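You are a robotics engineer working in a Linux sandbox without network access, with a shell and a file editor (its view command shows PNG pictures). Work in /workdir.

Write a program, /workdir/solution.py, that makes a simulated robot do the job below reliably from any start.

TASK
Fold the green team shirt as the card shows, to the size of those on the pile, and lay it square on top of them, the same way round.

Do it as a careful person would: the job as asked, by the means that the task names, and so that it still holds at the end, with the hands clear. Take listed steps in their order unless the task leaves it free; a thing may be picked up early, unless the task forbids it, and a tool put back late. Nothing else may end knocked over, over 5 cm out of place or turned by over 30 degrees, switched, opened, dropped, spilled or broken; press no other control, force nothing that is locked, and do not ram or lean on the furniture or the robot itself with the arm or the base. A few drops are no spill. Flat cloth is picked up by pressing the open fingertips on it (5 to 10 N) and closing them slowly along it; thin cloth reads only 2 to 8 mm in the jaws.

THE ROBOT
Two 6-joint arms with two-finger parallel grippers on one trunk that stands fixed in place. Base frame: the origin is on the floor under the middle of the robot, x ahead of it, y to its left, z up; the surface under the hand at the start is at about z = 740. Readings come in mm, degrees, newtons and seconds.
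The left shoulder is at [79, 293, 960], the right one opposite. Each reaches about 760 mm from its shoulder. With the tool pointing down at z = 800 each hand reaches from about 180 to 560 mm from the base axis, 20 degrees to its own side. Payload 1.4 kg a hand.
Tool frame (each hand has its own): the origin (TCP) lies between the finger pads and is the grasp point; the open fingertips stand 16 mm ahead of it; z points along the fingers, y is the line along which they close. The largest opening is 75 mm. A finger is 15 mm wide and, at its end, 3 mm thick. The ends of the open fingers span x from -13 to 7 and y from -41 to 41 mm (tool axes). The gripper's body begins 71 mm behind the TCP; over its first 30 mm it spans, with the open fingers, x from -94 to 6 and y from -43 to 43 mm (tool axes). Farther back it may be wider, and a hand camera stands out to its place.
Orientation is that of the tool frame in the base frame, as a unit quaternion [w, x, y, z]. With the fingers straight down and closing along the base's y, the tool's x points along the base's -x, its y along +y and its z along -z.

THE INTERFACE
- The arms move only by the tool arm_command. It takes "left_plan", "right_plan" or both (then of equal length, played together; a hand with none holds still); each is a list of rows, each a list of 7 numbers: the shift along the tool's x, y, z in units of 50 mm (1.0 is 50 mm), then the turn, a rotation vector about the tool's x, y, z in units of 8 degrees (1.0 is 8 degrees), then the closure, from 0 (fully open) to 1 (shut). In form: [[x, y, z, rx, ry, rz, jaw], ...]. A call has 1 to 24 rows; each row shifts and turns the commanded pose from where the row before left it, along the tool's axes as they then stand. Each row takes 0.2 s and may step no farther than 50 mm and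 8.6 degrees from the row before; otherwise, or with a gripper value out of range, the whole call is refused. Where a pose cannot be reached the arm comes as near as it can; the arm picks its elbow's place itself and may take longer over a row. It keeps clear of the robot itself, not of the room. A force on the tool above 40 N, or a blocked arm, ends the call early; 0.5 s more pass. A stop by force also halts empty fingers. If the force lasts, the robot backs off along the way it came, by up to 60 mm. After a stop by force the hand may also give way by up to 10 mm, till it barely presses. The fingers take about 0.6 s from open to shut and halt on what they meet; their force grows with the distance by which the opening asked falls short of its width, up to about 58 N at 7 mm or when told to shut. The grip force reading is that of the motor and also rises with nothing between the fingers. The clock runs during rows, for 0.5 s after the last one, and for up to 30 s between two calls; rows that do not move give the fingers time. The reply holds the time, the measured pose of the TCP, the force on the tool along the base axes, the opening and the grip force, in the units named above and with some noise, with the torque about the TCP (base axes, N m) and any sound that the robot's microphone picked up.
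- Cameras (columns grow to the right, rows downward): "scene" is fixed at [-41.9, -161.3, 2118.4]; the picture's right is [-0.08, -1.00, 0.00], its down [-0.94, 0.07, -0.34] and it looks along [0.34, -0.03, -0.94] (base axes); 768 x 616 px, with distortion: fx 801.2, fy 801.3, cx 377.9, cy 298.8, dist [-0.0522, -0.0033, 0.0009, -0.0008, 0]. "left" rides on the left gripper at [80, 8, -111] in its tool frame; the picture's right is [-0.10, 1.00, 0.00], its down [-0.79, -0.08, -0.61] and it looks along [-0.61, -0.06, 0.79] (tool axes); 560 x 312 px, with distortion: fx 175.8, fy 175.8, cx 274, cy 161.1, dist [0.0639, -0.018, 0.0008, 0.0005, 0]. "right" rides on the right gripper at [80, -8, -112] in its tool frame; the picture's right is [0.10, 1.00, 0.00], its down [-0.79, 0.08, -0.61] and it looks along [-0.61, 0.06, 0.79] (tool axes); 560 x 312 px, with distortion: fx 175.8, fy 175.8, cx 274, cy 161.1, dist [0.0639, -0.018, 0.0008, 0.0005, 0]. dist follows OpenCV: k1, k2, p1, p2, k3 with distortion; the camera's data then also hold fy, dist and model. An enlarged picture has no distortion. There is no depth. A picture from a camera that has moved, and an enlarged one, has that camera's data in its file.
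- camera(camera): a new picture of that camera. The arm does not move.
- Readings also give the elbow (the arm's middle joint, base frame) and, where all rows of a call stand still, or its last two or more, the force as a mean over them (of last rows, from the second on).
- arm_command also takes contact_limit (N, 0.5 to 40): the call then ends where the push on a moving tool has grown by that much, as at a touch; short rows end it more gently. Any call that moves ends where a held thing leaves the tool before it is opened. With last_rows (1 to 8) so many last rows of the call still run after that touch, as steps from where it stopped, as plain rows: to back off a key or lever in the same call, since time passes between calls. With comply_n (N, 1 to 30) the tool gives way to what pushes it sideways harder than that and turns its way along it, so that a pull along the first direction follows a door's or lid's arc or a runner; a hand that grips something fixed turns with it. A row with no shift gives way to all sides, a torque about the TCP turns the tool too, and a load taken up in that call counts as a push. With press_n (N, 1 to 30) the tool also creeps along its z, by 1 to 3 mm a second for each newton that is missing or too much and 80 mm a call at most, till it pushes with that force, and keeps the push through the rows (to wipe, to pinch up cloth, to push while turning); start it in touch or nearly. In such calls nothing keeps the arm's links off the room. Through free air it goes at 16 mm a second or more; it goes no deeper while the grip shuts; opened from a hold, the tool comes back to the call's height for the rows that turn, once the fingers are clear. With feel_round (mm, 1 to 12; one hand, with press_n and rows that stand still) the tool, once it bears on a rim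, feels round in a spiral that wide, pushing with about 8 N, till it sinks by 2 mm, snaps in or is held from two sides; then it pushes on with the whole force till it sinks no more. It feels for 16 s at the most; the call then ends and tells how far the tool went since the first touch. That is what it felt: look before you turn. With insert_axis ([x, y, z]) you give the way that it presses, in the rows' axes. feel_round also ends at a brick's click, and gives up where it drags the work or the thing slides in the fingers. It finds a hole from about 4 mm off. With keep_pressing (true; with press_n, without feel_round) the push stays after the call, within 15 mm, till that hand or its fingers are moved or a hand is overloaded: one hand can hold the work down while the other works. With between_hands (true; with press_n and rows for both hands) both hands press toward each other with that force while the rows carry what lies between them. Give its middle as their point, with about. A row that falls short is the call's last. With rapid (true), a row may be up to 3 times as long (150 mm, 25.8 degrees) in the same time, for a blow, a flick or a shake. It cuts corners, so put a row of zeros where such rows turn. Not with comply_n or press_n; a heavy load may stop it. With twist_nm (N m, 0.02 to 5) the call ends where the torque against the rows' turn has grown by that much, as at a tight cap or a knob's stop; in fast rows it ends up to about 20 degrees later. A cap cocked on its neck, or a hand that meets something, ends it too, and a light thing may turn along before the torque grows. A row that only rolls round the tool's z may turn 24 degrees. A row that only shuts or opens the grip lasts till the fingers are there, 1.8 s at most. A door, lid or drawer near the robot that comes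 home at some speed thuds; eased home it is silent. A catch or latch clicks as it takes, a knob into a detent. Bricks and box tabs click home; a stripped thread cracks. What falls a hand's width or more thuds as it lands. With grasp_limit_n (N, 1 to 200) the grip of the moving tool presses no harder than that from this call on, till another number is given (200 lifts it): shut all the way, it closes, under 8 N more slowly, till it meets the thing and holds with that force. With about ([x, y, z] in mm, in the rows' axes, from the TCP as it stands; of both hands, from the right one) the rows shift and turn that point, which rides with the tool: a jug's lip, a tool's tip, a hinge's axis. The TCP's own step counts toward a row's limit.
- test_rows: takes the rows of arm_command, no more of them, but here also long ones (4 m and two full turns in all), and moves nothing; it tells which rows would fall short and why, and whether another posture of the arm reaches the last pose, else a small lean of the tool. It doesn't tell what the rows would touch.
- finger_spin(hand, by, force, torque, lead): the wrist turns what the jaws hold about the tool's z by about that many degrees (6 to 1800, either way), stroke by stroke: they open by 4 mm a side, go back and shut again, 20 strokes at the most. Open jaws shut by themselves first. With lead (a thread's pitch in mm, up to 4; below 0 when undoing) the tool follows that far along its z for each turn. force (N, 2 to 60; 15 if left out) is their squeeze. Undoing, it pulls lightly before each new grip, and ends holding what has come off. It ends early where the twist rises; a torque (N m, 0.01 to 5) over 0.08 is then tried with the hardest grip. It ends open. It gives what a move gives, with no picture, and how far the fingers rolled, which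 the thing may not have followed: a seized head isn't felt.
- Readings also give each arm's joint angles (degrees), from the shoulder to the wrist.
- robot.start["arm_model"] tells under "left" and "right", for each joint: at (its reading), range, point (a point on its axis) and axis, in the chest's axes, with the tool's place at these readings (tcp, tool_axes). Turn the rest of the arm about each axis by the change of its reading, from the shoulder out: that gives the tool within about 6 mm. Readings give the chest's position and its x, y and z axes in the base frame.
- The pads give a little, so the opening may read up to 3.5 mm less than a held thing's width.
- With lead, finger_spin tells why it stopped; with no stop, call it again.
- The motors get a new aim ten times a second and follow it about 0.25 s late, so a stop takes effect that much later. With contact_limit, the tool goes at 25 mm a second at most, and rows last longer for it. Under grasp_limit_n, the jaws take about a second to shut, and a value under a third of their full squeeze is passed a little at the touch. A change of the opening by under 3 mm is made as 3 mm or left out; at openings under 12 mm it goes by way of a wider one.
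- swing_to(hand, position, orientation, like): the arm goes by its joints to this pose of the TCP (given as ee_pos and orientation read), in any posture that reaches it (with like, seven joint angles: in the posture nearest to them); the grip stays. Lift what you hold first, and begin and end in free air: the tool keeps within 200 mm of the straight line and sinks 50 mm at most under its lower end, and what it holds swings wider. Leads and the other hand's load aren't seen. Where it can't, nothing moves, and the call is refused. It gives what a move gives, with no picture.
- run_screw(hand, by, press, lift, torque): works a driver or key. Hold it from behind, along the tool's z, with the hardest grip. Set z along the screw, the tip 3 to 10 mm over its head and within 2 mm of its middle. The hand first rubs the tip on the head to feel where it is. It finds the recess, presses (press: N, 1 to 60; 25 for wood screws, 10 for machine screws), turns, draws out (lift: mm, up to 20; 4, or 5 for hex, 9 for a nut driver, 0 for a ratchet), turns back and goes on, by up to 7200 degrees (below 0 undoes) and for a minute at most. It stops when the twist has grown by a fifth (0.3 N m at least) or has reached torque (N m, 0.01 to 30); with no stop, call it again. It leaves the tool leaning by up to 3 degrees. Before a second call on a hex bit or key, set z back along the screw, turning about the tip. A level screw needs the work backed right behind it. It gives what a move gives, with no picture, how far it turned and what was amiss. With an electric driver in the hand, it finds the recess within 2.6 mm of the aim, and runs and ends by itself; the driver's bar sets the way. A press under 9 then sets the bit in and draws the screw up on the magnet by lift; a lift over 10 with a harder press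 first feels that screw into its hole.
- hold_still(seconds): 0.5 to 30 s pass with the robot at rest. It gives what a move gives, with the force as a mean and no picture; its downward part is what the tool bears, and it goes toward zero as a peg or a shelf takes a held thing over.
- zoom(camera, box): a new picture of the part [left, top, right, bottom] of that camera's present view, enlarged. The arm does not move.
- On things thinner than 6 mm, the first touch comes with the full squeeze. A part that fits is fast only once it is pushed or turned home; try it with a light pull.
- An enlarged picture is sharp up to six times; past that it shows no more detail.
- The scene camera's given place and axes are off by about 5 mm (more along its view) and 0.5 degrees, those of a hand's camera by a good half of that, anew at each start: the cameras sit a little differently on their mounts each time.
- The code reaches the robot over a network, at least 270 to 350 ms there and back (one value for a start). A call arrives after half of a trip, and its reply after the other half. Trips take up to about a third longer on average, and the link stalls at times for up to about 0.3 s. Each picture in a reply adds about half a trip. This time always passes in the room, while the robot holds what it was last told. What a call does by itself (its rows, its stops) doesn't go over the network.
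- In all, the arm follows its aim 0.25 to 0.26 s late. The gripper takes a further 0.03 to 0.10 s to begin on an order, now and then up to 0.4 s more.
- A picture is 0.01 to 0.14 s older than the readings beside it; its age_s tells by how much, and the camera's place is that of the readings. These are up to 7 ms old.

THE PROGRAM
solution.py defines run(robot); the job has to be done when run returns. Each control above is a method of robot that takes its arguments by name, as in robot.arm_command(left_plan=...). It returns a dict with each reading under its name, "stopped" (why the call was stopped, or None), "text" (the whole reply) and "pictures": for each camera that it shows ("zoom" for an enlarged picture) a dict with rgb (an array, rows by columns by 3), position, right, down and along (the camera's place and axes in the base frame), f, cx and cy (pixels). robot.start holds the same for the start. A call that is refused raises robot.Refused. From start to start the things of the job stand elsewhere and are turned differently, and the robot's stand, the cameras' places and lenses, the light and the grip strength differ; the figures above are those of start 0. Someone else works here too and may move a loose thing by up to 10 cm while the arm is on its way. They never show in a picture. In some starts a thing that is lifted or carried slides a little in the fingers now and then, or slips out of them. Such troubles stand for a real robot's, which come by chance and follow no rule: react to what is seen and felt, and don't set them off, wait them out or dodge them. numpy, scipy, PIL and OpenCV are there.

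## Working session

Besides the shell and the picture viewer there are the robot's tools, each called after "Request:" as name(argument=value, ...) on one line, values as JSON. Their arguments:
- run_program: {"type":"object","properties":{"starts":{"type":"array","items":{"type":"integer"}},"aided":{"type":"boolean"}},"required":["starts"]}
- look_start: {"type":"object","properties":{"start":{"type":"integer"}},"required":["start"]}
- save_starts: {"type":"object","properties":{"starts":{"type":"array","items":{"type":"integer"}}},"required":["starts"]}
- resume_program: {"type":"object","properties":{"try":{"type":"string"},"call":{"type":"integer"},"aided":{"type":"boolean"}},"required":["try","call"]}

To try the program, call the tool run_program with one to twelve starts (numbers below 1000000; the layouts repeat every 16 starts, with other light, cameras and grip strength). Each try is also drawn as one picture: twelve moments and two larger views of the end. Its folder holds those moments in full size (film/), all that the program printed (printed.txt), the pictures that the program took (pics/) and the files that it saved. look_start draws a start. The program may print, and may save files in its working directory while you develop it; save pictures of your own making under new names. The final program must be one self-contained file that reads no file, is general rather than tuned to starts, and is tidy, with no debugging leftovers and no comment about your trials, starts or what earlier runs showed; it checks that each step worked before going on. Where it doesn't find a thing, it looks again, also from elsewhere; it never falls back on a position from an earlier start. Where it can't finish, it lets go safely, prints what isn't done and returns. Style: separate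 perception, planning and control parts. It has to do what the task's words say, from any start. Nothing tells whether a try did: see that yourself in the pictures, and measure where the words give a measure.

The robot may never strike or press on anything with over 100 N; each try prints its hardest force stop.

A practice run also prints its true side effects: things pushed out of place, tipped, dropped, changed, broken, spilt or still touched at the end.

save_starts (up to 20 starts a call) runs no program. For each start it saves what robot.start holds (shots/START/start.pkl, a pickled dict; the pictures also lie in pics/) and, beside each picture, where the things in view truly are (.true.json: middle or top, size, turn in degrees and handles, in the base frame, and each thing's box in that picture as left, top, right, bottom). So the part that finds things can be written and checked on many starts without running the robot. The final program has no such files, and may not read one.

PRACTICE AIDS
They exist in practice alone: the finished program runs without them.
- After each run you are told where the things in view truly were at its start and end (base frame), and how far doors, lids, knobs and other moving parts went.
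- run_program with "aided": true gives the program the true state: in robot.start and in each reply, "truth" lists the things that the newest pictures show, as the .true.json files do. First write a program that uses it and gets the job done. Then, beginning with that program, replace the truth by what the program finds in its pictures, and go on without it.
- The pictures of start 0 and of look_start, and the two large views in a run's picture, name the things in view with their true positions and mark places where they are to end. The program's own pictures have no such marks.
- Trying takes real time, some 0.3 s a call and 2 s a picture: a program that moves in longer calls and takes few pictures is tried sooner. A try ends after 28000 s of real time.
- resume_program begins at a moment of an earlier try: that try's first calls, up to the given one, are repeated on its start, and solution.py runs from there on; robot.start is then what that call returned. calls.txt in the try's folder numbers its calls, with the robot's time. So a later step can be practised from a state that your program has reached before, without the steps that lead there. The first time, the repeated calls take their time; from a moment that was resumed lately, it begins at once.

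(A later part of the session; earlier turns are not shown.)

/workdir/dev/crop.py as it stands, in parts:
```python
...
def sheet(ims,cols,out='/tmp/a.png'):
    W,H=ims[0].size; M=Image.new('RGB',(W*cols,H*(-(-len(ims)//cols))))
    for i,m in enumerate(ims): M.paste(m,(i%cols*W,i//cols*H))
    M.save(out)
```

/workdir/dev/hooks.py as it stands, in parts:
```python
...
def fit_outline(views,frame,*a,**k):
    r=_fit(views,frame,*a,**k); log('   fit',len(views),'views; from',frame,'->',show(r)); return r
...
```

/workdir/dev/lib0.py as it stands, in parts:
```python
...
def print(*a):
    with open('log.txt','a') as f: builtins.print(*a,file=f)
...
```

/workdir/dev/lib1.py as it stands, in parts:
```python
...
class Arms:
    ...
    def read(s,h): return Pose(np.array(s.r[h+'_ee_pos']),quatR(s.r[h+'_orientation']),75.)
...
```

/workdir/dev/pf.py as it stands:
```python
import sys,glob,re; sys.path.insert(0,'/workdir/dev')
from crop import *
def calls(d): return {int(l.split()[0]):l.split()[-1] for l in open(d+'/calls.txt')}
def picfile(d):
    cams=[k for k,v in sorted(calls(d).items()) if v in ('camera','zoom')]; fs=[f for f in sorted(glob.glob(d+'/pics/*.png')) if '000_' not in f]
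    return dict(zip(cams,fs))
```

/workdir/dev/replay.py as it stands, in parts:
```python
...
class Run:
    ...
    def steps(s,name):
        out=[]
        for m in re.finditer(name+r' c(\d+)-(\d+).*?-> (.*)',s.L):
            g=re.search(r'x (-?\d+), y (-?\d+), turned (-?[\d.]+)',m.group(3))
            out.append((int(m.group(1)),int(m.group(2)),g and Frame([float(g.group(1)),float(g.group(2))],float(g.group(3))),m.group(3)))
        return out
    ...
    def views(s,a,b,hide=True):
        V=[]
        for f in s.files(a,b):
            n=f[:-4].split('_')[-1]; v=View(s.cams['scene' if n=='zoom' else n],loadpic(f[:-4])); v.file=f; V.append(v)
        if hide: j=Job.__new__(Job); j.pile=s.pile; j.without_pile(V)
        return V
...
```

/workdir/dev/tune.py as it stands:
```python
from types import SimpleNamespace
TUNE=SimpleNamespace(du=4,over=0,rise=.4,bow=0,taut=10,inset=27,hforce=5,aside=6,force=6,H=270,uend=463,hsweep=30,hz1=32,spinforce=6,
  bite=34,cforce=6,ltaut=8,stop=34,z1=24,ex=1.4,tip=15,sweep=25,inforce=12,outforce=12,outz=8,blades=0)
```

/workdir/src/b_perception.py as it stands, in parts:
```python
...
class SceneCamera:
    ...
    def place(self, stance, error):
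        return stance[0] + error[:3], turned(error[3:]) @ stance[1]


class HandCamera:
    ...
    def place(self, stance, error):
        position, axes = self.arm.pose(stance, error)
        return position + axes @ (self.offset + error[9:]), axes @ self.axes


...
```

View /tmp/end.png

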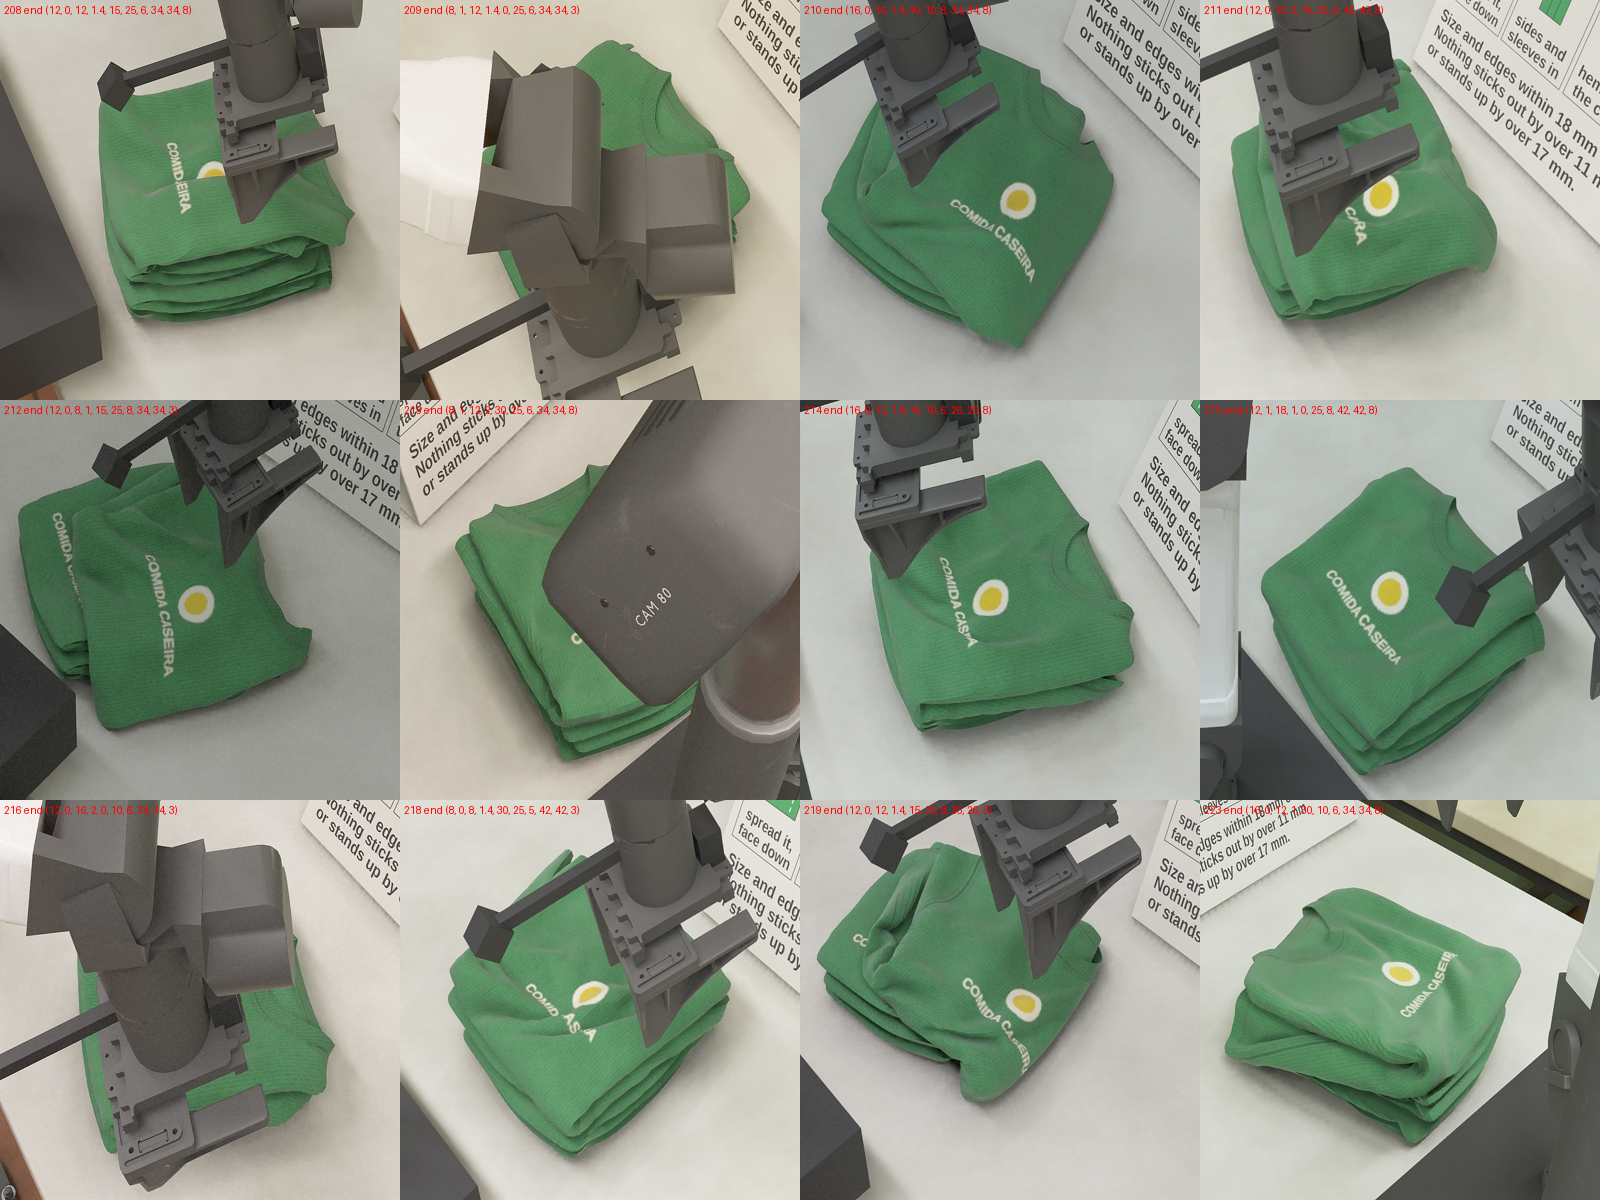

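View /tmp/hem.png

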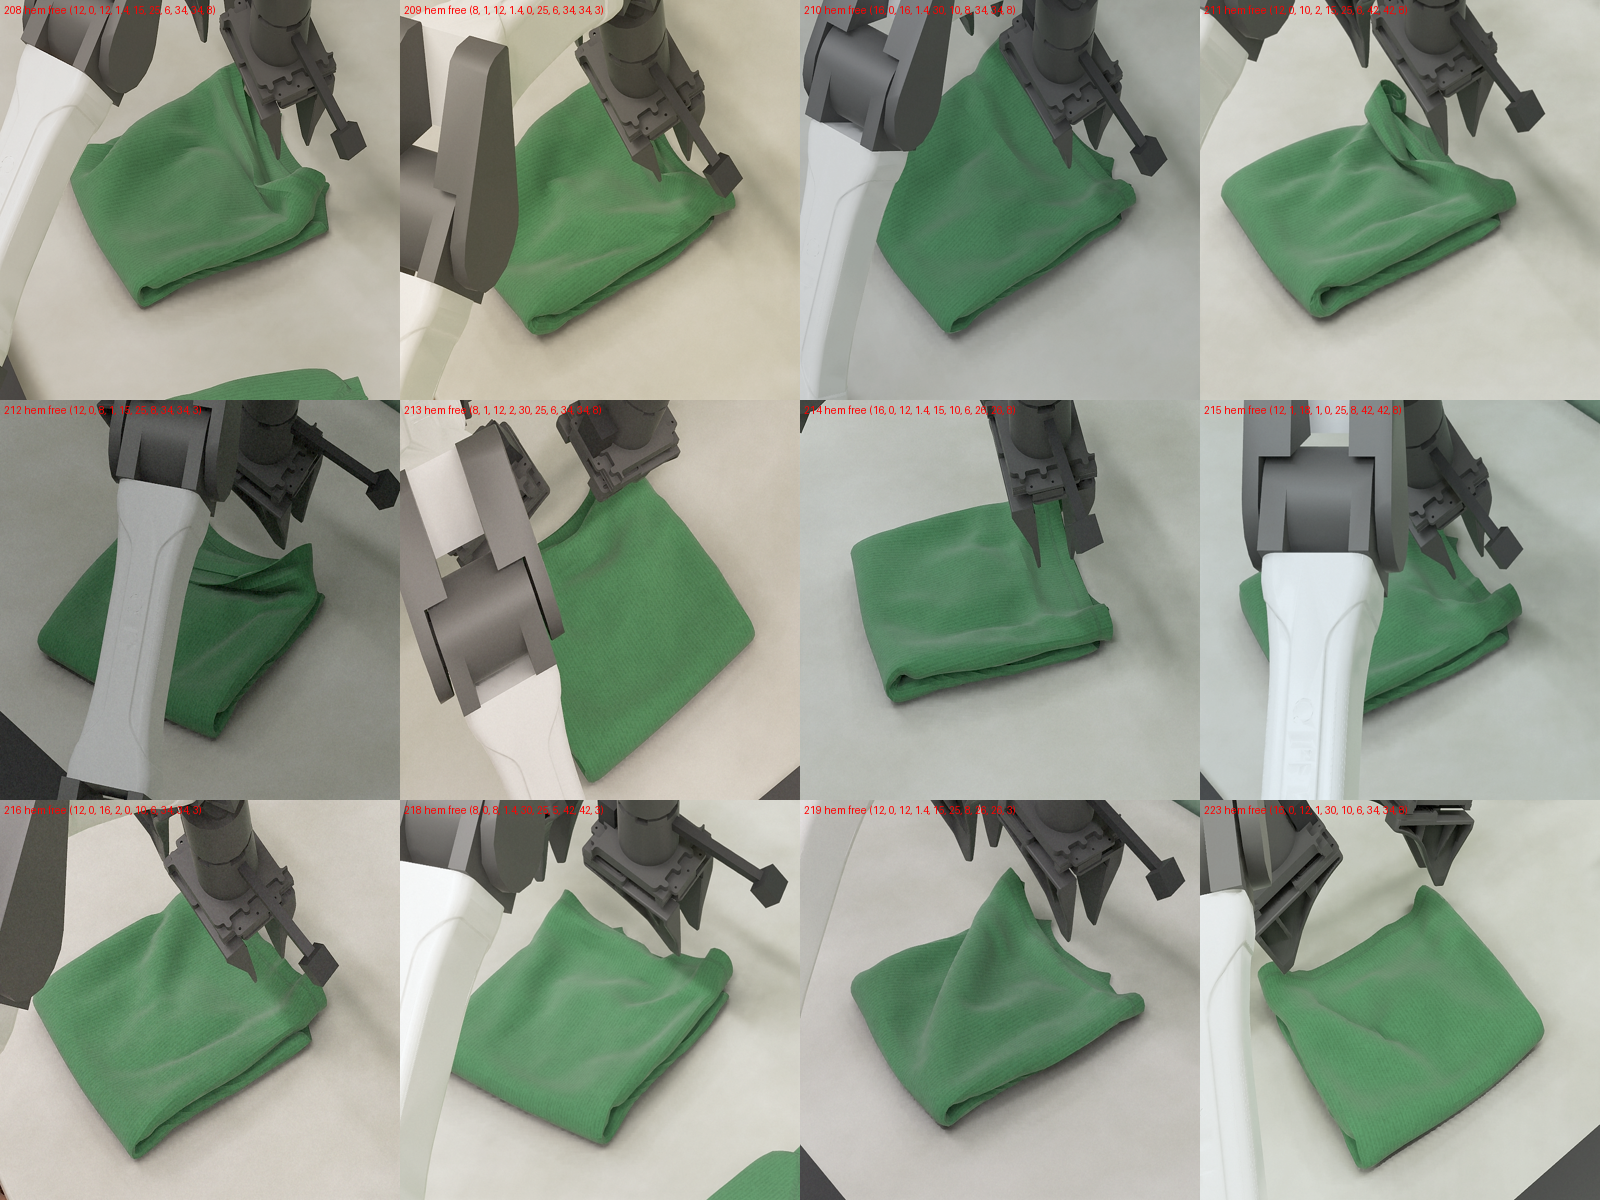

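```bash
cd /workdir && for d in runs/016_*; do echo -n "${d#*start} "; grep -B1 'snap hem free' $d/log.txt | grep -v '^  c' | cut -c1-230 | sed 's/snap hem free//' ; grep -A6 '^take_edge' $d/log.txt | grep -m1 'fit 3'| cut -c1-200; done; sed -n '/^take_edge/,/snap hem free/p' runs/016_start219/log.txt | head -12 | cut -c1-200
```

```text
208    c56 own [[463,-68,28],[471,103,31],[386,-36,18],[394,31,17],[490,5,2]] top 46 corners [[272,107,13],[262,-106,14],[475,-110,5],[485,120,27],[490,5,2]] top 46
   fit 3 views; from x 66, y 56, turned 0.2 -> x 60, y 47, turned 1.7 size [] doubt [0.4 3.6 0.5] support [27  8  5 11 15 15 14  5  7 28  0]
209    c55 own [[498,-74,18],[473,112,32],[380,-24,18],[394,30,11],[481,5,2]] top 48 corners [[272,107,8],[264,-95,17],[496,-95,17],[482,123,26],[481,5,2]] top 48
   fit 3 views; from x 66, y 125, turned -0.4 -> x 57, y 101, turned 2.2 size [] doubt [0.4 3.3 0.4] support [32  8  7 13 16 16 14  7  8 30  0]
210    c62 own [[498,-94,14],[479,104,32],[391,-48,18],[381,14,19],[496,6,2]] top 49 corners [[268,-112,16],[497,-113,14],[493,108,33],[291,109,12],[496,6,2]] top 49
   fit 3 views; from x 67, y -12, turned -4.5 -> x 52, y -23, turned -3.3 size [] doubt [0.5 3.6 0.5] support [28  8  5 16 13 15 11  9  7 25  0]
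211    c56 own [[494,-77,21],[444,93,43],[383,-25,17],[385,47,16],[479,6,2]] top 55 corners [[254,103,15],[256,-96,20],[492,-95,16],[472,102,6],[479,6,2]] top 55
   fit 3 views; from x 66, y 40, turned 2.9 -> x 70, y 40, turned 2.7 size [] doubt [0.5 3.7 0.5] support [33  7  7 10 17 17 10  5  7 34  0]
212    c55 own [[466,-81,46],[445,87,49],[392,-30,19],[396,28,18],[491,5,2]] top 58 corners [[263,103,17],[268,-111,16],[477,-110,4],[483,100,7],[491,5,2]] top 58
   fit 3 views; from x 70, y -29, turned 11.4 -> x 69, y -45, turned 12.7 size [] doubt [0.9 3.3 0.4] support [19  9  8 14 16 15 13  9  7 11  1]
213    c62 own [[475,-81,22],[484,90,28],[377,-7,19],[398,31,9],[484,1,2]] top 38 corners [[263,105,15],[258,-100,16],[490,-95,18],[495,99,20],[484,1,2]] top 38
   fit 3 views; from x 66, y 115, turned 3.3 -> x 59, y 100, turned 5.4 size [] doubt [0.6 3.9 0.5] support [16  4  3  7 14 12  9  3  6 26  0]
214    c62 own [[490,-94,24],[488,92,27],[387,-18,12],[395,31,25],[492,-1,2]] top 42 corners [[265,-102,17],[497,-107,23],[501,98,32],[266,102,19],[492,-1,2]] top 42
   fit 3 views; from x 68, y 84, turned -7.2 -> x 56, y 58, turned -4.3 size [] doubt [0.5 3.3 0.4] support [33  7  8 14 16 16 14  6  8 35  0]
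215    c62 own [[494,-84,20],[491,95,25],[408,-7,15],[406,19,18],[492,-6,2]] top 39 corners [[269,-106,19],[507,-93,13],[499,103,22],[274,98,4],[492,-6,2]] top 39
   fit 3 views; from x 70, y 243, turned -11.6 -> x 54, y 238, turned -10.2 size [] doubt [0.9 4.  0.5] support [29  8  5 11 15 14 15  4  6 29  0]
216    c55 own [[503,-82,22],[482,93,37],[388,-42,17],[401,23,10],[490,1,2]] top 48 corners [[270,102,9],[270,-115,6],[507,-100,18],[500,106,33],[490,1,2]] top 48
   fit 3 views; from x 66, y 41, turned 3.2 -> x 60, y 45, turned 3.3 size [] doubt [0.4 3.2 0.4] support [32 10  7 13 16 16 16 10  8 19  0]
218    c55 own [[495,-94,19],[478,92,33],[388,-60,12],[399,24,18],[496,-3,2]] top 43 corners [[267,103,12],[270,-113,14],[502,-108,20],[494,113,35],[496,-3,2]] top 43
   fit 3 views; from x 73, y -56, turned 14.8 -> x 71, y -63, turned 17.1 size [] doubt [1.  3.1 0.4] support [24 12  7 14 16 18 16 10 12 17  1]
219    c62 own [[499,-100,2],[488,95,39],[394,-54,12],[378,11,26],[495,8,2]] top 49 corners [[269,-111,17],[499,-121,7],[501,118,32],[289,111,11],[495,8,2]] top 49
   fit 3 views; from x 66, y -71, turned -0.1 -> x 47, y -49, turned -2.7 size [] doubt [0.5 3.7 0.5] support [33 10  7 10 15 19 12  7  9 30  0]
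223    c63 own [[518,-95,5],[515,90,33],[395,-43,17],[388,11,21],[502,7,2]] top 39 corners [[287,112,13],[280,-102,13],[518,-115,17],[522,104,23],[502,7,2]] top 39
   fit 3 views; from x 66, y 24, turned -1.2 -> x 45, y -3, turned 0.6 size [] doubt [0.5 3.7 0.5] support [31 13  9 16 19 13  2  4  5 14  0]
take_edge c52-55 cpu 0.1 -> {'left': <<run_path>.Grip object at 0x7fbe22f85650>, 'right': <<run_path>.Grip o
  c56 t=99.3 rt=549 left n=12 room=15 at=[ 271.   10. 1031.] [-90.  21.   1.] err=[ 6.2 -6.9  3.3] F=[-4.1, 3.5, -5.3] op=3.1
  c56 t=99.3 rt=549 right n=12 room=11 at=[ 268. -151. 1031.] [90. 20. -1.] err=[2.7 7.3 3.8] F=[-0.9, 0.2, -4.5] op=3.1
   fit 3 views; from x 66, y -71, turned -0.1 -> x 47, y -49, turned -2.7 size [] doubt [0.5 3.7 0.5] support [33 10  7 10 15 19 12  7  9 30  0]
  c60 t=104.7 rt=625 left n=15 room=15 at=[480.  15. 795.] [-90.  21.   1.] err=[ 2.3 -8.7  6. ] F=[10.1, -5.7, -0.8] op=3.1
  c60 t=104.7 rt=625 right n=15 room=11 at=[ 480. -142.  797.] [90. 20. -1.] err=[2.5 8.8 7.7] F=[5.3, 2.7, 0.6] op=3.1
  c61 t=107.1 rt=657 left n=8 room=10 at=[495.  24. 839.] [-90.  20.   0.] err=[ 3.  -0.5 -0.7] F=[7.5, -4.0, 0.1] op=30.0
  c61 t=107.1 rt=657 right n=8 room=26 at=[ 493. -151.  841.] [90. 20. -0.] err=[ 0.5 -0.8  1.3] F=[5.2, 0.6, -0.9] op=30.5
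  snap hem free c62 own [[499,-100,2],[488,95,39],[394,-54,12],[378,11,26],[495,8,2]] top 49 corners [[269,-111,17],[499,-121,7],[501,118,32],[289,111,11],[495,8,2]] top 49
take_edge c90-93 cpu 0.0 -> {'left': <<run_path>.Grip object at 0x7fbe0e72d050>, 'right': <<run_path>.Grip o
  snap pinched c94 own [[100,-96,2],[89,102,36],[-2,-45,11],[-19,18,25],[96,14,2]] top 45 corners [[100,-117,18],[96,125,28],[-111,114,8],[-122,-106,6],[96,14,2]] top 45
  c95 t=176.6 rt=1025 left n=13 room=9 at=[ 371.  204. 1058.] [-89.  23.  11.] err=[ 0.1 -0.1 -2.4] F=[5.9, -2.2, 4.9] op=1.7
```

```bash
cd /workdir && ls runs/011_start16 runs/011_start16/film | head -40; grep -h VARIANT runs/011_*/log.txt; grep -v '^  c' runs/011_start16/log.txt | cut -c1-220 | sed -n 1,30p
```

```text
runs/011_start16:
calls.txt
film
film.png
log.txt
pics
printed.txt
solution.py
state.pkl

runs/011_start16/film:
00_0s.png
01_16s.png
02_36s.png
03_55s.png
04_70s.png
05_84s.png
06_110s.png
07_119s.png
08_137s.png
09_149s.png
10_158s.png
11_168s.png
VARIANT A 8 34
VARIANT A 14 42
VARIANT C 2 28
VARIANT B 8 34
VARIANT A 2 28
VARIANT B 14 42
VARIANT D 8 34
VARIANT B 2 28
VARIANT C 14 42
VARIANT D 2 28
VARIANT C 8 34
VARIANT D 14 42
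VARIANT A 8 34
find_pile c28-28 cpu 0.2 -> True
    pile x 341, y -314, turned -9.8 z 782 | true x 334, y -324, turned -13.0
   fit 19 views; from x 224, y 76, turned 0.0 -> x 230, y 59, turned 0.4 size [] doubt [4.9 4.5 0.4] support [485  68  80  79  78 135  22  35  50  48  38  24 137 117 113 172  77 642 508]
find_pile c28-28 cpu 0.2 -> True
    pile x 331, y -325, turned -12.8 z 803 | true x 334, y -324, turned -13.0
survey c0-28 cpu 1.8 -> x 230, y 59, turned 0.4 z 740
    true own [[9,-178,2],[9,187,3],[396,279,3],[396,-270,3],[493,5,2]] top 7 corners [[9,187,3],[9,-178,2],[396,-270,3],[396,279,3],[493,5,2]] top 7
    errors [ 0.4  0.3 -0.6  2.  -2.1 -0.1  2.8 -0.4  1.  -0.6  0.2 -6.5] [ 1.  -0.2  0.5 -0.3 -1.5  5.  -1.8 -9.3  1.  -1.7 -2.8 -5. ] [-0.7  5.9  4.1  0.1  0.1 -0.1]
flip c28-33 cpu 0.1 -> None
    snap flip 34 [[14,-176,2],[15,95,6],[389,-49,18],[402,-259,2],[490,18,2]] top 26
flip c34-39 cpu 0.2 -> None
    snap flip 40 [[16,-98,7],[17,93,6],[378,-34,19],[409,15,14],[490,4,2]] top 37
   fit 5 views; from x 230, y 59, turned 0.4 -> x 233, y 68, turned -0.0 size [ 94.8  95.3 123.  119.4] doubt [0.4 4.4 0.4] support [188 104   9   5   9  18  19  11   6  14  68 222 140]
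find_strip c40-47 cpu 0.2 -> x 233, y 68, turned -0.0 size [ 94.8  95.3 123.  119.4] doubt [0.4 4.4 0.4] support [188 104   9   5   9  18  19  11   6  14  68 222 140]
    true own [[14,-107,7],[14,84,6],[376,-41,19],[406,9,14],[487,-2,2]] top 37 corners [[12,102,17],[12,-119,15],[473,-114,9],[481,94,4],[487,-2,2]] top 37
   test every row is in reach
take_hem c47-50 cpu 0.1 -> {'left': <<run_path>.Grip object at 0x7fadd1431bf0>, 'right': <<run_path>.Grip o
   fit 3 views; from x 66, y 68, turned -0.0 -> x 60, y 51, turned 0.3 size [] doubt [0.4 3.3 0.4] support [33  7  7 12 16 17 14  5 10 31  0]
   fit 3 views; from x 456, y 44, turned -2.7 -> x 450, y 40, turned 0.8 size [244.4 223.4] doubt [0.4 0.7 0.4] support [ 6 31  1  1 32  4  1 29  6 74]
find_packet c55-59 cpu 0.1 -> x 450, y 40, turned 0.8 size [244.4 223.4] doubt [0.4 0.7 0.4] support [ 6 31  1  1 32  4  1 29  6 74]
    true own [[135,-76,11],[129,84,19],[-8,-28,17],[20,23,11],[102,13,2]] top 34 corners [[-109,112,20],[-108,-103,15],[136,-96,8],[139,104,16],[102,13,2]] top 34
choose_sense c59-59 cpu 0.1 -> 1
   fit 3 views; from x 384, y -12, turned -104.5 -> x 385, y -11, turned -106.0 size [255.2 222.4] doubt [0.5 0.6 0.4] support [ 5 45  2  9 26  4  6 49  3 59]
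find_packet c62-66 cpu 0.2 -> x 385, y -11, turned -106.0 size [255.2 222.4] doubt [0.5 0.6 0.4] support [ 5 45  2  9 26  4  6 49  3 59]
    true own [[126,-66,12],[112,85,13],[-12,-26,15],[7,28,9],[87,20,2]] top 34 corners [[128,-85,19],[119,110,7],[-128,107,21],[-113,-106,14],[87,20,2]] top 34
find_pile c72-72 cpu 0.1 -> True
    pile x 331, y -326, turned -12.8 z 803 | true x 334, y -324, turned -13.0
check_pile c67-72 cpu 0.2 -> None
    pile x 331, y -326, turned -12.8 z 803 | true x 334, y -324, turned -13.0
```

```bash
cd /workdir && grep -H 'STOP' runs/0{07,08,09,10,11,14,15,16}_*/log.txt | cut -c1-170 | sed 's/runs.//;s/.log.txt//' | head -50; cat runs/016_*/printed.txt | cut -c1-150| sort | uniq -c
```

```text
007_start11:   STOP None ["right hand out of reach, approached as far as the arm can: row 11 (row 11: the arm can't take that pose from this posture; short b
007_start11:   STOP None ["right hand out of reach, approached as far as the arm can: row 1 (row 1: the arm can't take that pose from this posture; short by 
007_start11:   STOP None ['right hand out of reach, approached as far as the arm can: row 9 (row 9: joint 4 at its end (1 is at the shoulder); short by 7.0 m
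007_start19:   STOP None ['right hand out of reach, approached as far as the arm can: row 12 (row 12: joint 4 at its end (1 is at the shoulder); short by 4.0
007_start3:   STOP None ['right hand out of reach, approached as far as the arm can: row 11 (row 11: joint 4 at its end (1 is at the shoulder); short by 5.0 
008_start13:   STOP None ['left hand out of reach, approached as far as the arm can: row 13 (row 13: the arm would meet the other arm; short by 5.0 mm and 1.
008_start13:   STOP None ['left hand out of reach, approached as far as the arm can: row 1 (row 1: the arm would meet the other arm; short by 28.0 mm and 2.0
008_start13:   STOP None ['left hand out of reach, approached as far as the arm can: row 1 (row 1: the arm would meet the other arm; short by 12.0 mm and 1.0
008_start13:   STOP None ['right hand out of reach, approached as far as the arm can: row 1 (row 1: the arm would meet the other arm; short by 28.0 mm and 1.
008_start13:   STOP None ["right hand out of reach, approached as far as the arm can: row 7 (row 7: the arm can't take that pose from this posture; short by 
008_start13:   STOP None ['right hand out of reach, approached as far as the arm can: row 10 (row 10: joint 6 at its end (1 is at the shoulder); short by 4.0
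008_start13:   STOP None ['right hand out of reach, approached as far as the arm can: row 2 (row 2: joint 6 at its end (1 is at the shoulder); short by 22.0 
008_start13:   STOP stopped in row 2 (right hand): the force on the tool passed its limit at 40 N (the readings are from after the stop); the commanded pose 
008_start18:   STOP None ['left hand out of reach, approached as far as the arm can: row 16 (row 16: the arm would meet the other arm; short by 29.0 mm and 7
008_start18:   STOP None ['left hand out of reach, approached as far as the arm can: row 1 (row 1: the arm would meet the other arm; short by 16.0 mm and 1.0
008_start18:   STOP None ['left hand out of reach, approached as far as the arm can: row 1 (row 1: the arm would meet the other arm; short by 34.0 mm and 2.0
008_start18:   STOP None ['right hand out of reach, approached as far as the arm can: row 1 (row 1: the arm would meet the other arm; short by 21.0 mm and 1.
008_start18:   STOP None ["right hand out of reach, approached as far as the arm can: row 10 (row 10: the arm can't take that pose from this posture; short b
008_start18:   STOP None ["right hand out of reach, approached as far as the arm can: row 1 (row 1: the arm can't take that pose from this posture; short by 
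008_start18:   STOP None ['right hand out of reach, approached as far as the arm can: row 3 (row 3: joint 4 at its end (1 is at the shoulder); short by 17.0 
008_start2:   STOP None ['left hand out of reach, approached as far as the arm can: row 16 (row 16: the arm would meet the other arm; short by 31.0 mm and 7.
008_start2:   STOP None ['left hand out of reach, approached as far as the arm can: row 1 (row 1: the arm would meet the other arm; short by 24.0 mm and 1.0 
008_start2:   STOP None ['left hand out of reach, approached as far as the arm can: row 1 (row 1: the arm would meet the other arm; short by 24.0 mm and 1.0 
008_start2:   STOP None ['right hand out of reach, approached as far as the arm can: row 1 (row 1: the arm would meet the other arm; short by 22.0 mm and 2.0
008_start2:   STOP None ['left hand out of reach, approached as far as the arm can: row 23 (row 23: joint 4 at its end (1 is at the shoulder); short by 10.0 
008_start2:   STOP None ['right hand out of reach, approached as far as the arm can: row 7 (row 7: joint 4 at its end (1 is at the shoulder); short by 11.0 m
008_start2:   STOP None ['right hand out of reach, approached as far as the arm can: row 2 (row 2: joint 4 at its end (1 is at the shoulder); short by 11.0 m
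008_start2:   STOP None ['right hand out of reach, approached as far as the arm can: row 9 (row 9: joint 4 at its end (1 is at the shoulder); short by 11.0 m
008_start2:   STOP None ['right hand out of reach, approached as far as the arm can: row 5 (row 5: joint 4 at its end (1 is at the shoulder); short by 20.0 m
008_start20:   STOP None ['right hand out of reach, approached as far as the arm can: row 14 (row 14: the arm would meet the other arm; short by 12.0 mm and 
008_start20:   STOP stopped in row 6 (left hand): the force on the tool passed its limit at 40 N (the readings are from after the stop); the commanded pose i
008_start20:   STOP stopped in row 2 (left hand): the arm was blocked (forearm on the other arm); the commanded pose is now the measured one ['left hand out 
008_start20:   STOP None ['left hand out of reach, approached as far as the arm can: row 1 (row 1: the arm would meet the other arm; short by 35.0 mm and 0.0
008_start20:   STOP None ['right hand out of reach, approached as far as the arm can: row 10 (row 10: the arm is stretched; short by 4.0 mm and 0.0 degrees)'
008_start20:   STOP None ["right hand out of reach, approached as far as the arm can: row 7 (row 7: the arm can't take that pose from this posture; short by 
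008_start20:   STOP None ["right hand out of reach, approached as far as the arm can: row 1 (row 1: the arm can't take that pose from this posture; short by 
008_start20:   STOP None ['right hand out of reach, approached as far as the arm can: row 14 (row 14: joint 6 at its end (1 is at the shoulder); short by 41.
008_start20:   STOP None ['right hand out of reach, approached as far as the arm can: row 1 (row 1: joint 6 at its end (1 is at the shoulder); short by 44.0 
008_start20:   STOP None ['right hand out of reach, approached as far as the arm can: row 6 (row 6: the arm is stretched; short by 18.0 mm and 6.0 degrees)']
008_start29:   STOP None ['left hand out of reach, approached as far as the arm can: row 13 (row 13: the arm would meet the other arm; short by 4.0 mm and 1.
008_start29:   STOP None ['left hand out of reach, approached as far as the arm can: row 1 (row 1: the arm would meet the other arm; short by 26.0 mm and 2.0
008_start29:   STOP None ['left hand out of reach, approached as far as the arm can: row 1 (row 1: the arm would meet the other arm; short by 12.0 mm and 1.0
008_start29:   STOP None ['right hand out of reach, approached as far as the arm can: row 1 (row 1: the arm would meet the other arm; short by 25.0 mm and 1.
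008_start29:   STOP None ['right hand out of reach, approached as far as the arm can: row 7 (row 7: joint 4 at its end (1 is at the shoulder); short by 24.0 
008_start29:   STOP None ['right hand out of reach, approached as far as the arm can: row 9 (row 9: joint 6 at its end (1 is at the shoulder); short by 3.0 m
008_start29:   STOP None ['right hand out of reach, approached as far as the arm can: row 1 (row 1: joint 6 at its end (1 is at the shoulder); short by 19.0 
008_start29:   STOP stopped in row 5 (right hand): the force on the tool passed its limit at 40 N (the readings are from after the stop); the commanded pose 
008_start29:   STOP None ["right hand out of reach, approached as far as the arm can: row 6 (row 6: the arm would meet the robot's body; short by 14.0 mm and
008_start34:   STOP None ['left hand out of reach, approached as far as the arm can: row 16 (row 16: the arm would meet the other arm; short by 26.0 mm and 6
008_start34:   STOP None ['left hand out of reach, approached as far as the arm can: row 1 (row 1: the arm would meet the other arm; short by 18.0 mm and 1.0
```

```bash
cd /workdir && grep -n 'def plan_corner' -A12 runs/011_start16/solution.py; grep -n 'def fold_sides' -A22 runs/011_start16/solution.py; tail -12 runs/011_start16/solution.py | cut -c1-250
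```

```text
705:def plan_corner(arm, shirt, side):
706-    """Turn a corner of the hem in."""
707-    v = 182 - TUNE.cg
708-    return plan_flip(arm, shirt, side, (TUNE.cu, v), (TUNE.cu + TUNE.cdu, FOLDED[1] - v - TUNE.cover, 14), TUNE.cg + 20,
709-                     (shirt.yaw, -10, 0), [(5, 3), (5, 3), (8, 2)], TUNE.crise, TUNE.csweep, 9)
710-
711-
712-def best_plan(planner, arms, shirt, side):
713-    """The plan for the arm on that side, or for the other if it has more room."""
714-    near, far = (planner(arms[hand], shirt, side) for hand in list(SIDE)[::side])
715-    return near if near.room >= min(far.room, ROOM - 2) else far
716-
717-
1097:    def fold_sides(self, shirt):
1098-        for side in (1, -1):
1099-            for planner in (plan_corner, plan_sleeve)[not TUNE.corner:]:
1100-                self.flip(best_plan(planner, self.arms, shirt, side))
1101-        return self.find_strip(shirt)
1102-
1103-    def find_strip(self, shirt):
1104-        views = self.look_from({hand: (shirt.at(130, 140 * s, 215), (shirt.yaw - 25 * s, -5, 0))
1105-                                for hand, s in SIDE.items()})
1106-        views += self.look_from({hand: (shirt.at(70, 135 * s, 140), (shirt.yaw - 90 * s, 22, 0))
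1107-                                 for hand, s in SIDE.items()}, scene=False)
1108-        return fit_outline(self.without_pile(views), shirt, strip_outline, [FOLDED[1] / 2] * 4, [25] * 4,
1109-                           TABLE + 6, (30, 22, 15, 10, 7, 6))
1110-
1111-    def take_hem(self, strip):
1112-        across = {"left": strip.size[0] - TUNE.inset, "right": TUNE.inset - strip.size[2]}
1113-        for lean in (19, 22, 25, 28, 32):
1114-            grips = plan_hem_grips(self.arms, strip.frame, across, lean)
1115-            if self.body.reaches({hand: [g.pose(75), g.pose(), g.pose(8, 0), g.pose(TUNE.H, 0)] for hand, g in grips.items()}):
1116-                break
1117-        self.body.hover(grips.values())
1118-        if not self.body.pinch(grips.values(), TUNE.hforce):
1119-            raise GiveUp("the fingers did not take the hem")
--
1334:def fold_sides(s,shirt): D.F=shirt; return _fs(s,shirt)
1335-Job.fold_sides=fold_sides
1336-snap('flip','scene')
1337-_ps=Body.play
1338-def play(s,paths):
1339-    _ps(s,paths)
1340-    if getattr(D,'laying',0) and s.aims['right'].gap<30: s.look('scene')
1341-Body.play=play
1342-_lp=Job.lay_on_pile
1343-def lay_on_pile(s,*a): D.laying=1; _lp(s,*a); D.laying=0
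1344-Job.lay_on_pile=lay_on_pile
1345-V={'A':dict(corner=False,du=4,over=0),'B':dict(du=0,bow=-15),'C':dict(du=8),'D':dict(cg=30,cu=26,du=4,rise=.6)}
1346-PLAN={0:('A',8,34),3:('B',8,34),12:('C',8,34),8:('D',8,34),1:('A',14,42),6:('B',14,42),10:('C',14,42),13:('D',14,42),4:('A',2,28),9:('B',2,28),2:('C',2,28),11:('D',2,28)}
1347-_v,_t,_b=PLAN[START%16]; TUNE.__dict__.update(V[_v],taut=_t,bite=_b); log('VARIANT',_v,_t,_b)
snap('flip','scene')
_ps=Body.play
def play(s,paths):
    _ps(s,paths)
    if getattr(D,'laying',0) and s.aims['right'].gap<30: s.look('scene')
Body.play=play
_lp=Job.lay_on_pile
def lay_on_pile(s,*a): D.laying=1; _lp(s,*a); D.laying=0
Job.lay_on_pile=lay_on_pile
V={'A':dict(corner=False,du=4,over=0),'B':dict(du=0,bow=-15),'C':dict(du=8),'D':dict(cg=30,cu=26,du=4,rise=.6)}
PLAN={0:('A',8,34),3:('B',8,34),12:('C',8,34),8:('D',8,34),1:('A',14,42),6:('B',14,42),10:('C',14,42),13:('D',14,42),4:('A',2,28),9:('B',2,28),2:('C',2,28),11:('D',2,28)}
_v,_t,_b=PLAN[START%16]; TUNE.__dict__.update(V[_v],taut=_t,bite=_b); log('VARIANT',_v,_t,_b)
```

```bash
cd /workdir && grep -H 'STOP' runs/0*/log.txt | grep -v 'STOP None' | sed 's/runs.//;s/.log.txt//' | cut -c1-160 | grep -v 'passed its limit\|blocked' | head -20; echo; grep -c STOP runs/01[456]_*/log.txt | grep -v ':0'; for d in runs/011_*; do grep -h VARIANT $d/log.txt | tr '\n' ' '; grep -h -m1 -A1 '^survey' $d/log.txt | tail -1 | cut -c14-90; grep -h 'snap flip' $d/log.txt | cut -c1-110;  grep -h '^find_strip' $d/log.txt | cut -c30-110; done 2>/dev/null | head -90
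```

```text
009_start13:   STOP stopped in row 6 (right hand): the held thing left the tool; the commanded pose is now the measured one []

runs/014_start185/log.txt:1
runs/015_start194/log.txt:2
VARIANT A 8 34 [[9,-178,2],[9,187,3],[396,279,3],[396,-270,3],[493,5,2]] top 7 corners [[9,1
    snap flip 34 [[14,-176,2],[15,95,6],[389,-49,18],[402,-259,2],[490,18,2]] top 26
    snap flip 40 [[16,-98,7],[17,93,6],[378,-34,19],[409,15,14],[490,4,2]] top 37
x 233, y 68, turned -0.0 size [ 94.8  95.3 123.  119.4] doubt [0.4 4.4 0.4] suppo
VARIANT A 14 42 [[0,-179,2],[-1,186,3],[385,278,3],[387,-271,3],[484,4,2]] top 7 corners [[-1
    snap flip 34 [[6,-177,2],[8,94,6],[382,-53,20],[392,-260,2],[481,17,2]] top 25
    snap flip 40 [[12,-97,7],[11,90,6],[374,-29,19],[389,16,31],[483,1,2]] top 40
x 264, y 123, turned -0.2 size [116.3 107.  107.6  94.7] doubt [0.4 4.  0.4] supp
VARIANT C 2 28 [[15,-180,2],[14,185,3],[400,278,3],[402,-270,3],[498,5,2]] top 7 corners [[1
    snap flip 39 [[7,-177,2],[26,37,17],[355,267,2],[395,-264,2],[487,12,2]] top 25
    snap flip 45 [[7,-178,2],[29,32,15],[372,-16,20],[397,-261,2],[482,17,2]] top 28
    snap flip 50 [[11,-55,12],[25,29,15],[366,-19,20],[358,-247,2],[480,12,2]] top 27
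    snap flip 56 [[15,-54,12],[25,30,15],[366,-18,13],[370,26,27],[477,4,2]] top 37
x 224, y 12, turned -3.2 size [ 72.7  82.9 145.4 159.6] doubt [0.6 3.8 0.4] suppo
VARIANT B 8 34 [[-3,-183,2],[-4,183,3],[382,276,3],[385,-272,3],[481,2,2]] top 7 corners [[-
    snap flip 33 [[-7,-177,2],[2,57,18],[340,258,2],[380,-269,2],[475,6,2]] top 28
VARIANT A 2 28 [[1,-182,2],[6,183,3],[393,270,3],[387,-280,3],[487,-6,2]] top 7 corners [[6,
    snap flip 46 [[5,-183,2],[10,100,8],[381,-54,18],[392,-270,2],[484,6,2]] top 26
    snap flip 52 [[13,-99,10],[13,98,7],[378,-47,17],[394,35,22],[483,-7,2]] top 27
x 245, y 22, turned 11.4 size [110.4  94.7 110.4 124.1] doubt [0.8 3.9 0.4] suppo
VARIANT B 14 42 [[4,-180,2],[7,185,3],[394,276,3],[391,-274,2],[489,1,2]] top 7 corners [[4,-
    snap flip 33 [[0,-174,2],[9,54,15],[352,263,2],[387,-269,2],[482,6,2]] top 29
    snap flip 39 [[1,-175,2],[11,52,10],[359,-12,24],[391,-264,2],[476,14,2]] top 39
    snap flip 44 [[12,-45,10],[6,46,10],[357,-14,24],[355,-251,2],[476,10,2]] top 40
    snap flip 50 [[17,-39,9],[6,46,10],[360,-1,13],[350,30,35],[475,6,2]] top 37
x 209, y 54, turned -4.4 size [113.8 123.1 112.9 117.8] doubt [0.5 4.  0.4] suppo
VARIANT D 8 34 [[2,-183,2],[5,182,3],[392,271,3],[388,-278,3],[488,-5,2]] top 7 corners [[5,
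    snap flip 39 [[-4,-177,2],[15,61,16],[359,259,2],[382,-276,2],[481,0,2]] top 29
    snap flip 45 [[-4,-178,2],[19,49,15],[355,-29,25],[385,-273,2],[477,3,2]] top 30
    snap flip 50 [[0,-61,19],[11,45,14],[346,-32,25],[344,-260,2],[472,-3,2]] top 29
VARIANT B 2 28 [[2,-183,2],[-2,182,3],[383,279,3],[390,-270,3],[483,6,2]] top 7 corners [[2,
    snap flip 33 [[-4,-177,2],[1,53,18],[334,260,2],[383,-264,2],[475,13,2]] top 27
VARIANT C 14 42 [[10,-181,2],[13,183,3],[400,272,3],[396,-278,3],[495,-3,2]] top 7 corners [[
    snap flip 33 [[3,-173,2],[22,54,18],[355,254,2],[388,-272,2],[487,2,2]] top 26
VARIANT D 2 28 [[10,-184,2],[10,181,3],[397,274,3],[397,-275,3],[494,-1,2]] top 7 corners [[
    snap flip 39 [[1,-178,2],[16,39,24],[351,265,2],[389,-269,2],[481,8,2]] top 30
    snap flip 45 [[1,-179,2],[23,23,14],[365,-31,12],[392,-265,2],[476,13,2]] top 40
    snap flip 50 [[8,-63,19],[16,15,16],[360,-34,13],[355,-255,2],[472,7,2]] top 36
VARIANT C 8 34 [[-6,-177,2],[-11,187,3],[374,285,3],[382,-264,3],[476,12,2]] top 7 corners [
    snap flip 33 [[-9,-174,2],[-3,61,18],[336,270,2],[379,-261,2],[471,16,2]] top 24
    snap flip 39 [[-9,-174,2],[1,52,16],[349,-15,14],[380,-260,2],[468,18,2]] top 22
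    snap flip 44 [[-3,-51,16],[-3,50,16],[345,-17,14],[345,-248,2],[465,14,2]] top 29
    snap flip 50 [[2,-47,13],[-3,50,16],[343,-20,9],[348,20,19],[462,8,2]] top 32
x 273, y 8, turned 1.1 size [114.2 128.3 116.9 129.4] doubt [0.4 3.9 0.4] support
VARIANT D 14 42 [[3,-179,2],[2,186,3],[388,280,3],[391,-269,3],[487,6,2]] top 7 corners [[2,1
    snap flip 33 [[-2,-172,2],[11,55,15],[350,268,2],[386,-265,2],[479,12,2]] top 25
    snap flip 39 [[-2,-172,2],[13,45,15],[354,-17,26],[387,-263,2],[477,15,2]] top 26
    snap flip 44 [[9,-58,15],[10,40,15],[352,-18,26],[358,-252,2],[475,12,2]] top 28
    snap flip 50 [[13,-53,15],[10,40,15],[351,-20,18],[356,24,27],[472,6,2]] top 32
x 219, y 26, turned 6.6 size [104.3 115.8 121.8 133.5] doubt [0.5 3.7 0.4] suppor
```

```bash
cd /workdir && cat > /tmp/t.py <<'E'
exec(open('/workdir/dev/replay.py').read())
ims=[];seen=set()
for d in sorted(glob.glob('runs/01[56]_*'))[::-1]:
    k=int(d.split('start')[1])
    if k%16 in seen: continue
    seen.add(k%16); r=Run(d); a,b,F,_=r.steps('survey')[0]; V=r.views(b-3,b,hide=False)
    f=fit_outline(V[:1],F,spread_outline); print(k,k%16,V[0].file[-14:],V[0].place()[0].round(),f.support)
    im=Image.open(V[0].file).convert('RGB').resize((400,320)); ImageDraw.Draw(im).text((4,4),str(k),fill=(255,0,0)); ims.append(im)
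sheet(ims,4)
E
python /tmp/t.py
```

```text
223 15 /030_scene.png [-135.  297. 1383.] [26 11 12  0 12 19  4  8  8  7  4  5 23 17 18 17 10 51  0]
219 11 /030_scene.png [ -69. -913. 1461.] [40  4 11 11 11 13  0  0  0  0  0  0  0  0  6 10  0 52  0]
218 10 /030_scene.png [   4. -837. 1503.] [38  5  3  0  0  0  0  0  0  0  0  0  0  0  0  0  0 13 52]
216 8 /030_scene.png [ 177. -735. 1571.] [41  5 10 11 10 13  2  3  3  4  4  3 10 10  9 23  5 10  0]
215 7 /031_scene.png [ -60. -655. 1499.] [17  0  0  0  0  0  0  0  0  0  0  0  2  8  9 21  5 28 14]
214 6 /030_scene.png [ 195. -986. 1501.] [18  0  0  0  8 10  3  3  3  3  4  2 10  9 10 23  2 24 35]
213 5 /031_scene.png [-229.  334. 1939.] [ 0  0  0  9 11 13  3  5  5  5  4  3 16 13 12 16  7 39  0]
212 4 /030_scene.png [ -507. -1140.  1968.] [17  0  0  0  0  0  0  0  0  0  0  0  2  3  0 10  4 26  4]
211 3 /031_scene.png [  79. -847. 1438.] [46  3  7  0  0  0  0  0  0  0  0  0  0  3  0  0  0 39 38]
210 2 /031_scene.png [ -202. -1227.  2209.] [10  3  9  8  8 10  2  2  2  3  3  2  6  0  0  0  0 12  2]
209 1 /031_scene.png [ 208. -684. 1620.] [47  4 11  9 10 12  3  3  3  4  4  2 12 10 10 23  6 29 31]
208 0 /031_scene.png [ -115. -1410.  1980.] [16  0  5  7  7  9  1  2  3  2  3  1  8  6  6 10  0 24 25]
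206 14 /031_scene.png [ -145. -1047.  2188.] [30  4  9  9  9 10  2  2  3  3  3  2  8  6  7 15  4 14 15]
205 13 /030_scene.png [-201.  285. 1341.] [36  3  0  0  0 13  3  8  8  7  4  5 22 17 17 14  8 53  0]
201 9 /031_scene.png [ 158. -789. 1444.] [ 0  0  0  0  0  6  3  2  3  3  4  1  0  0  0  0  0 46 36]
```

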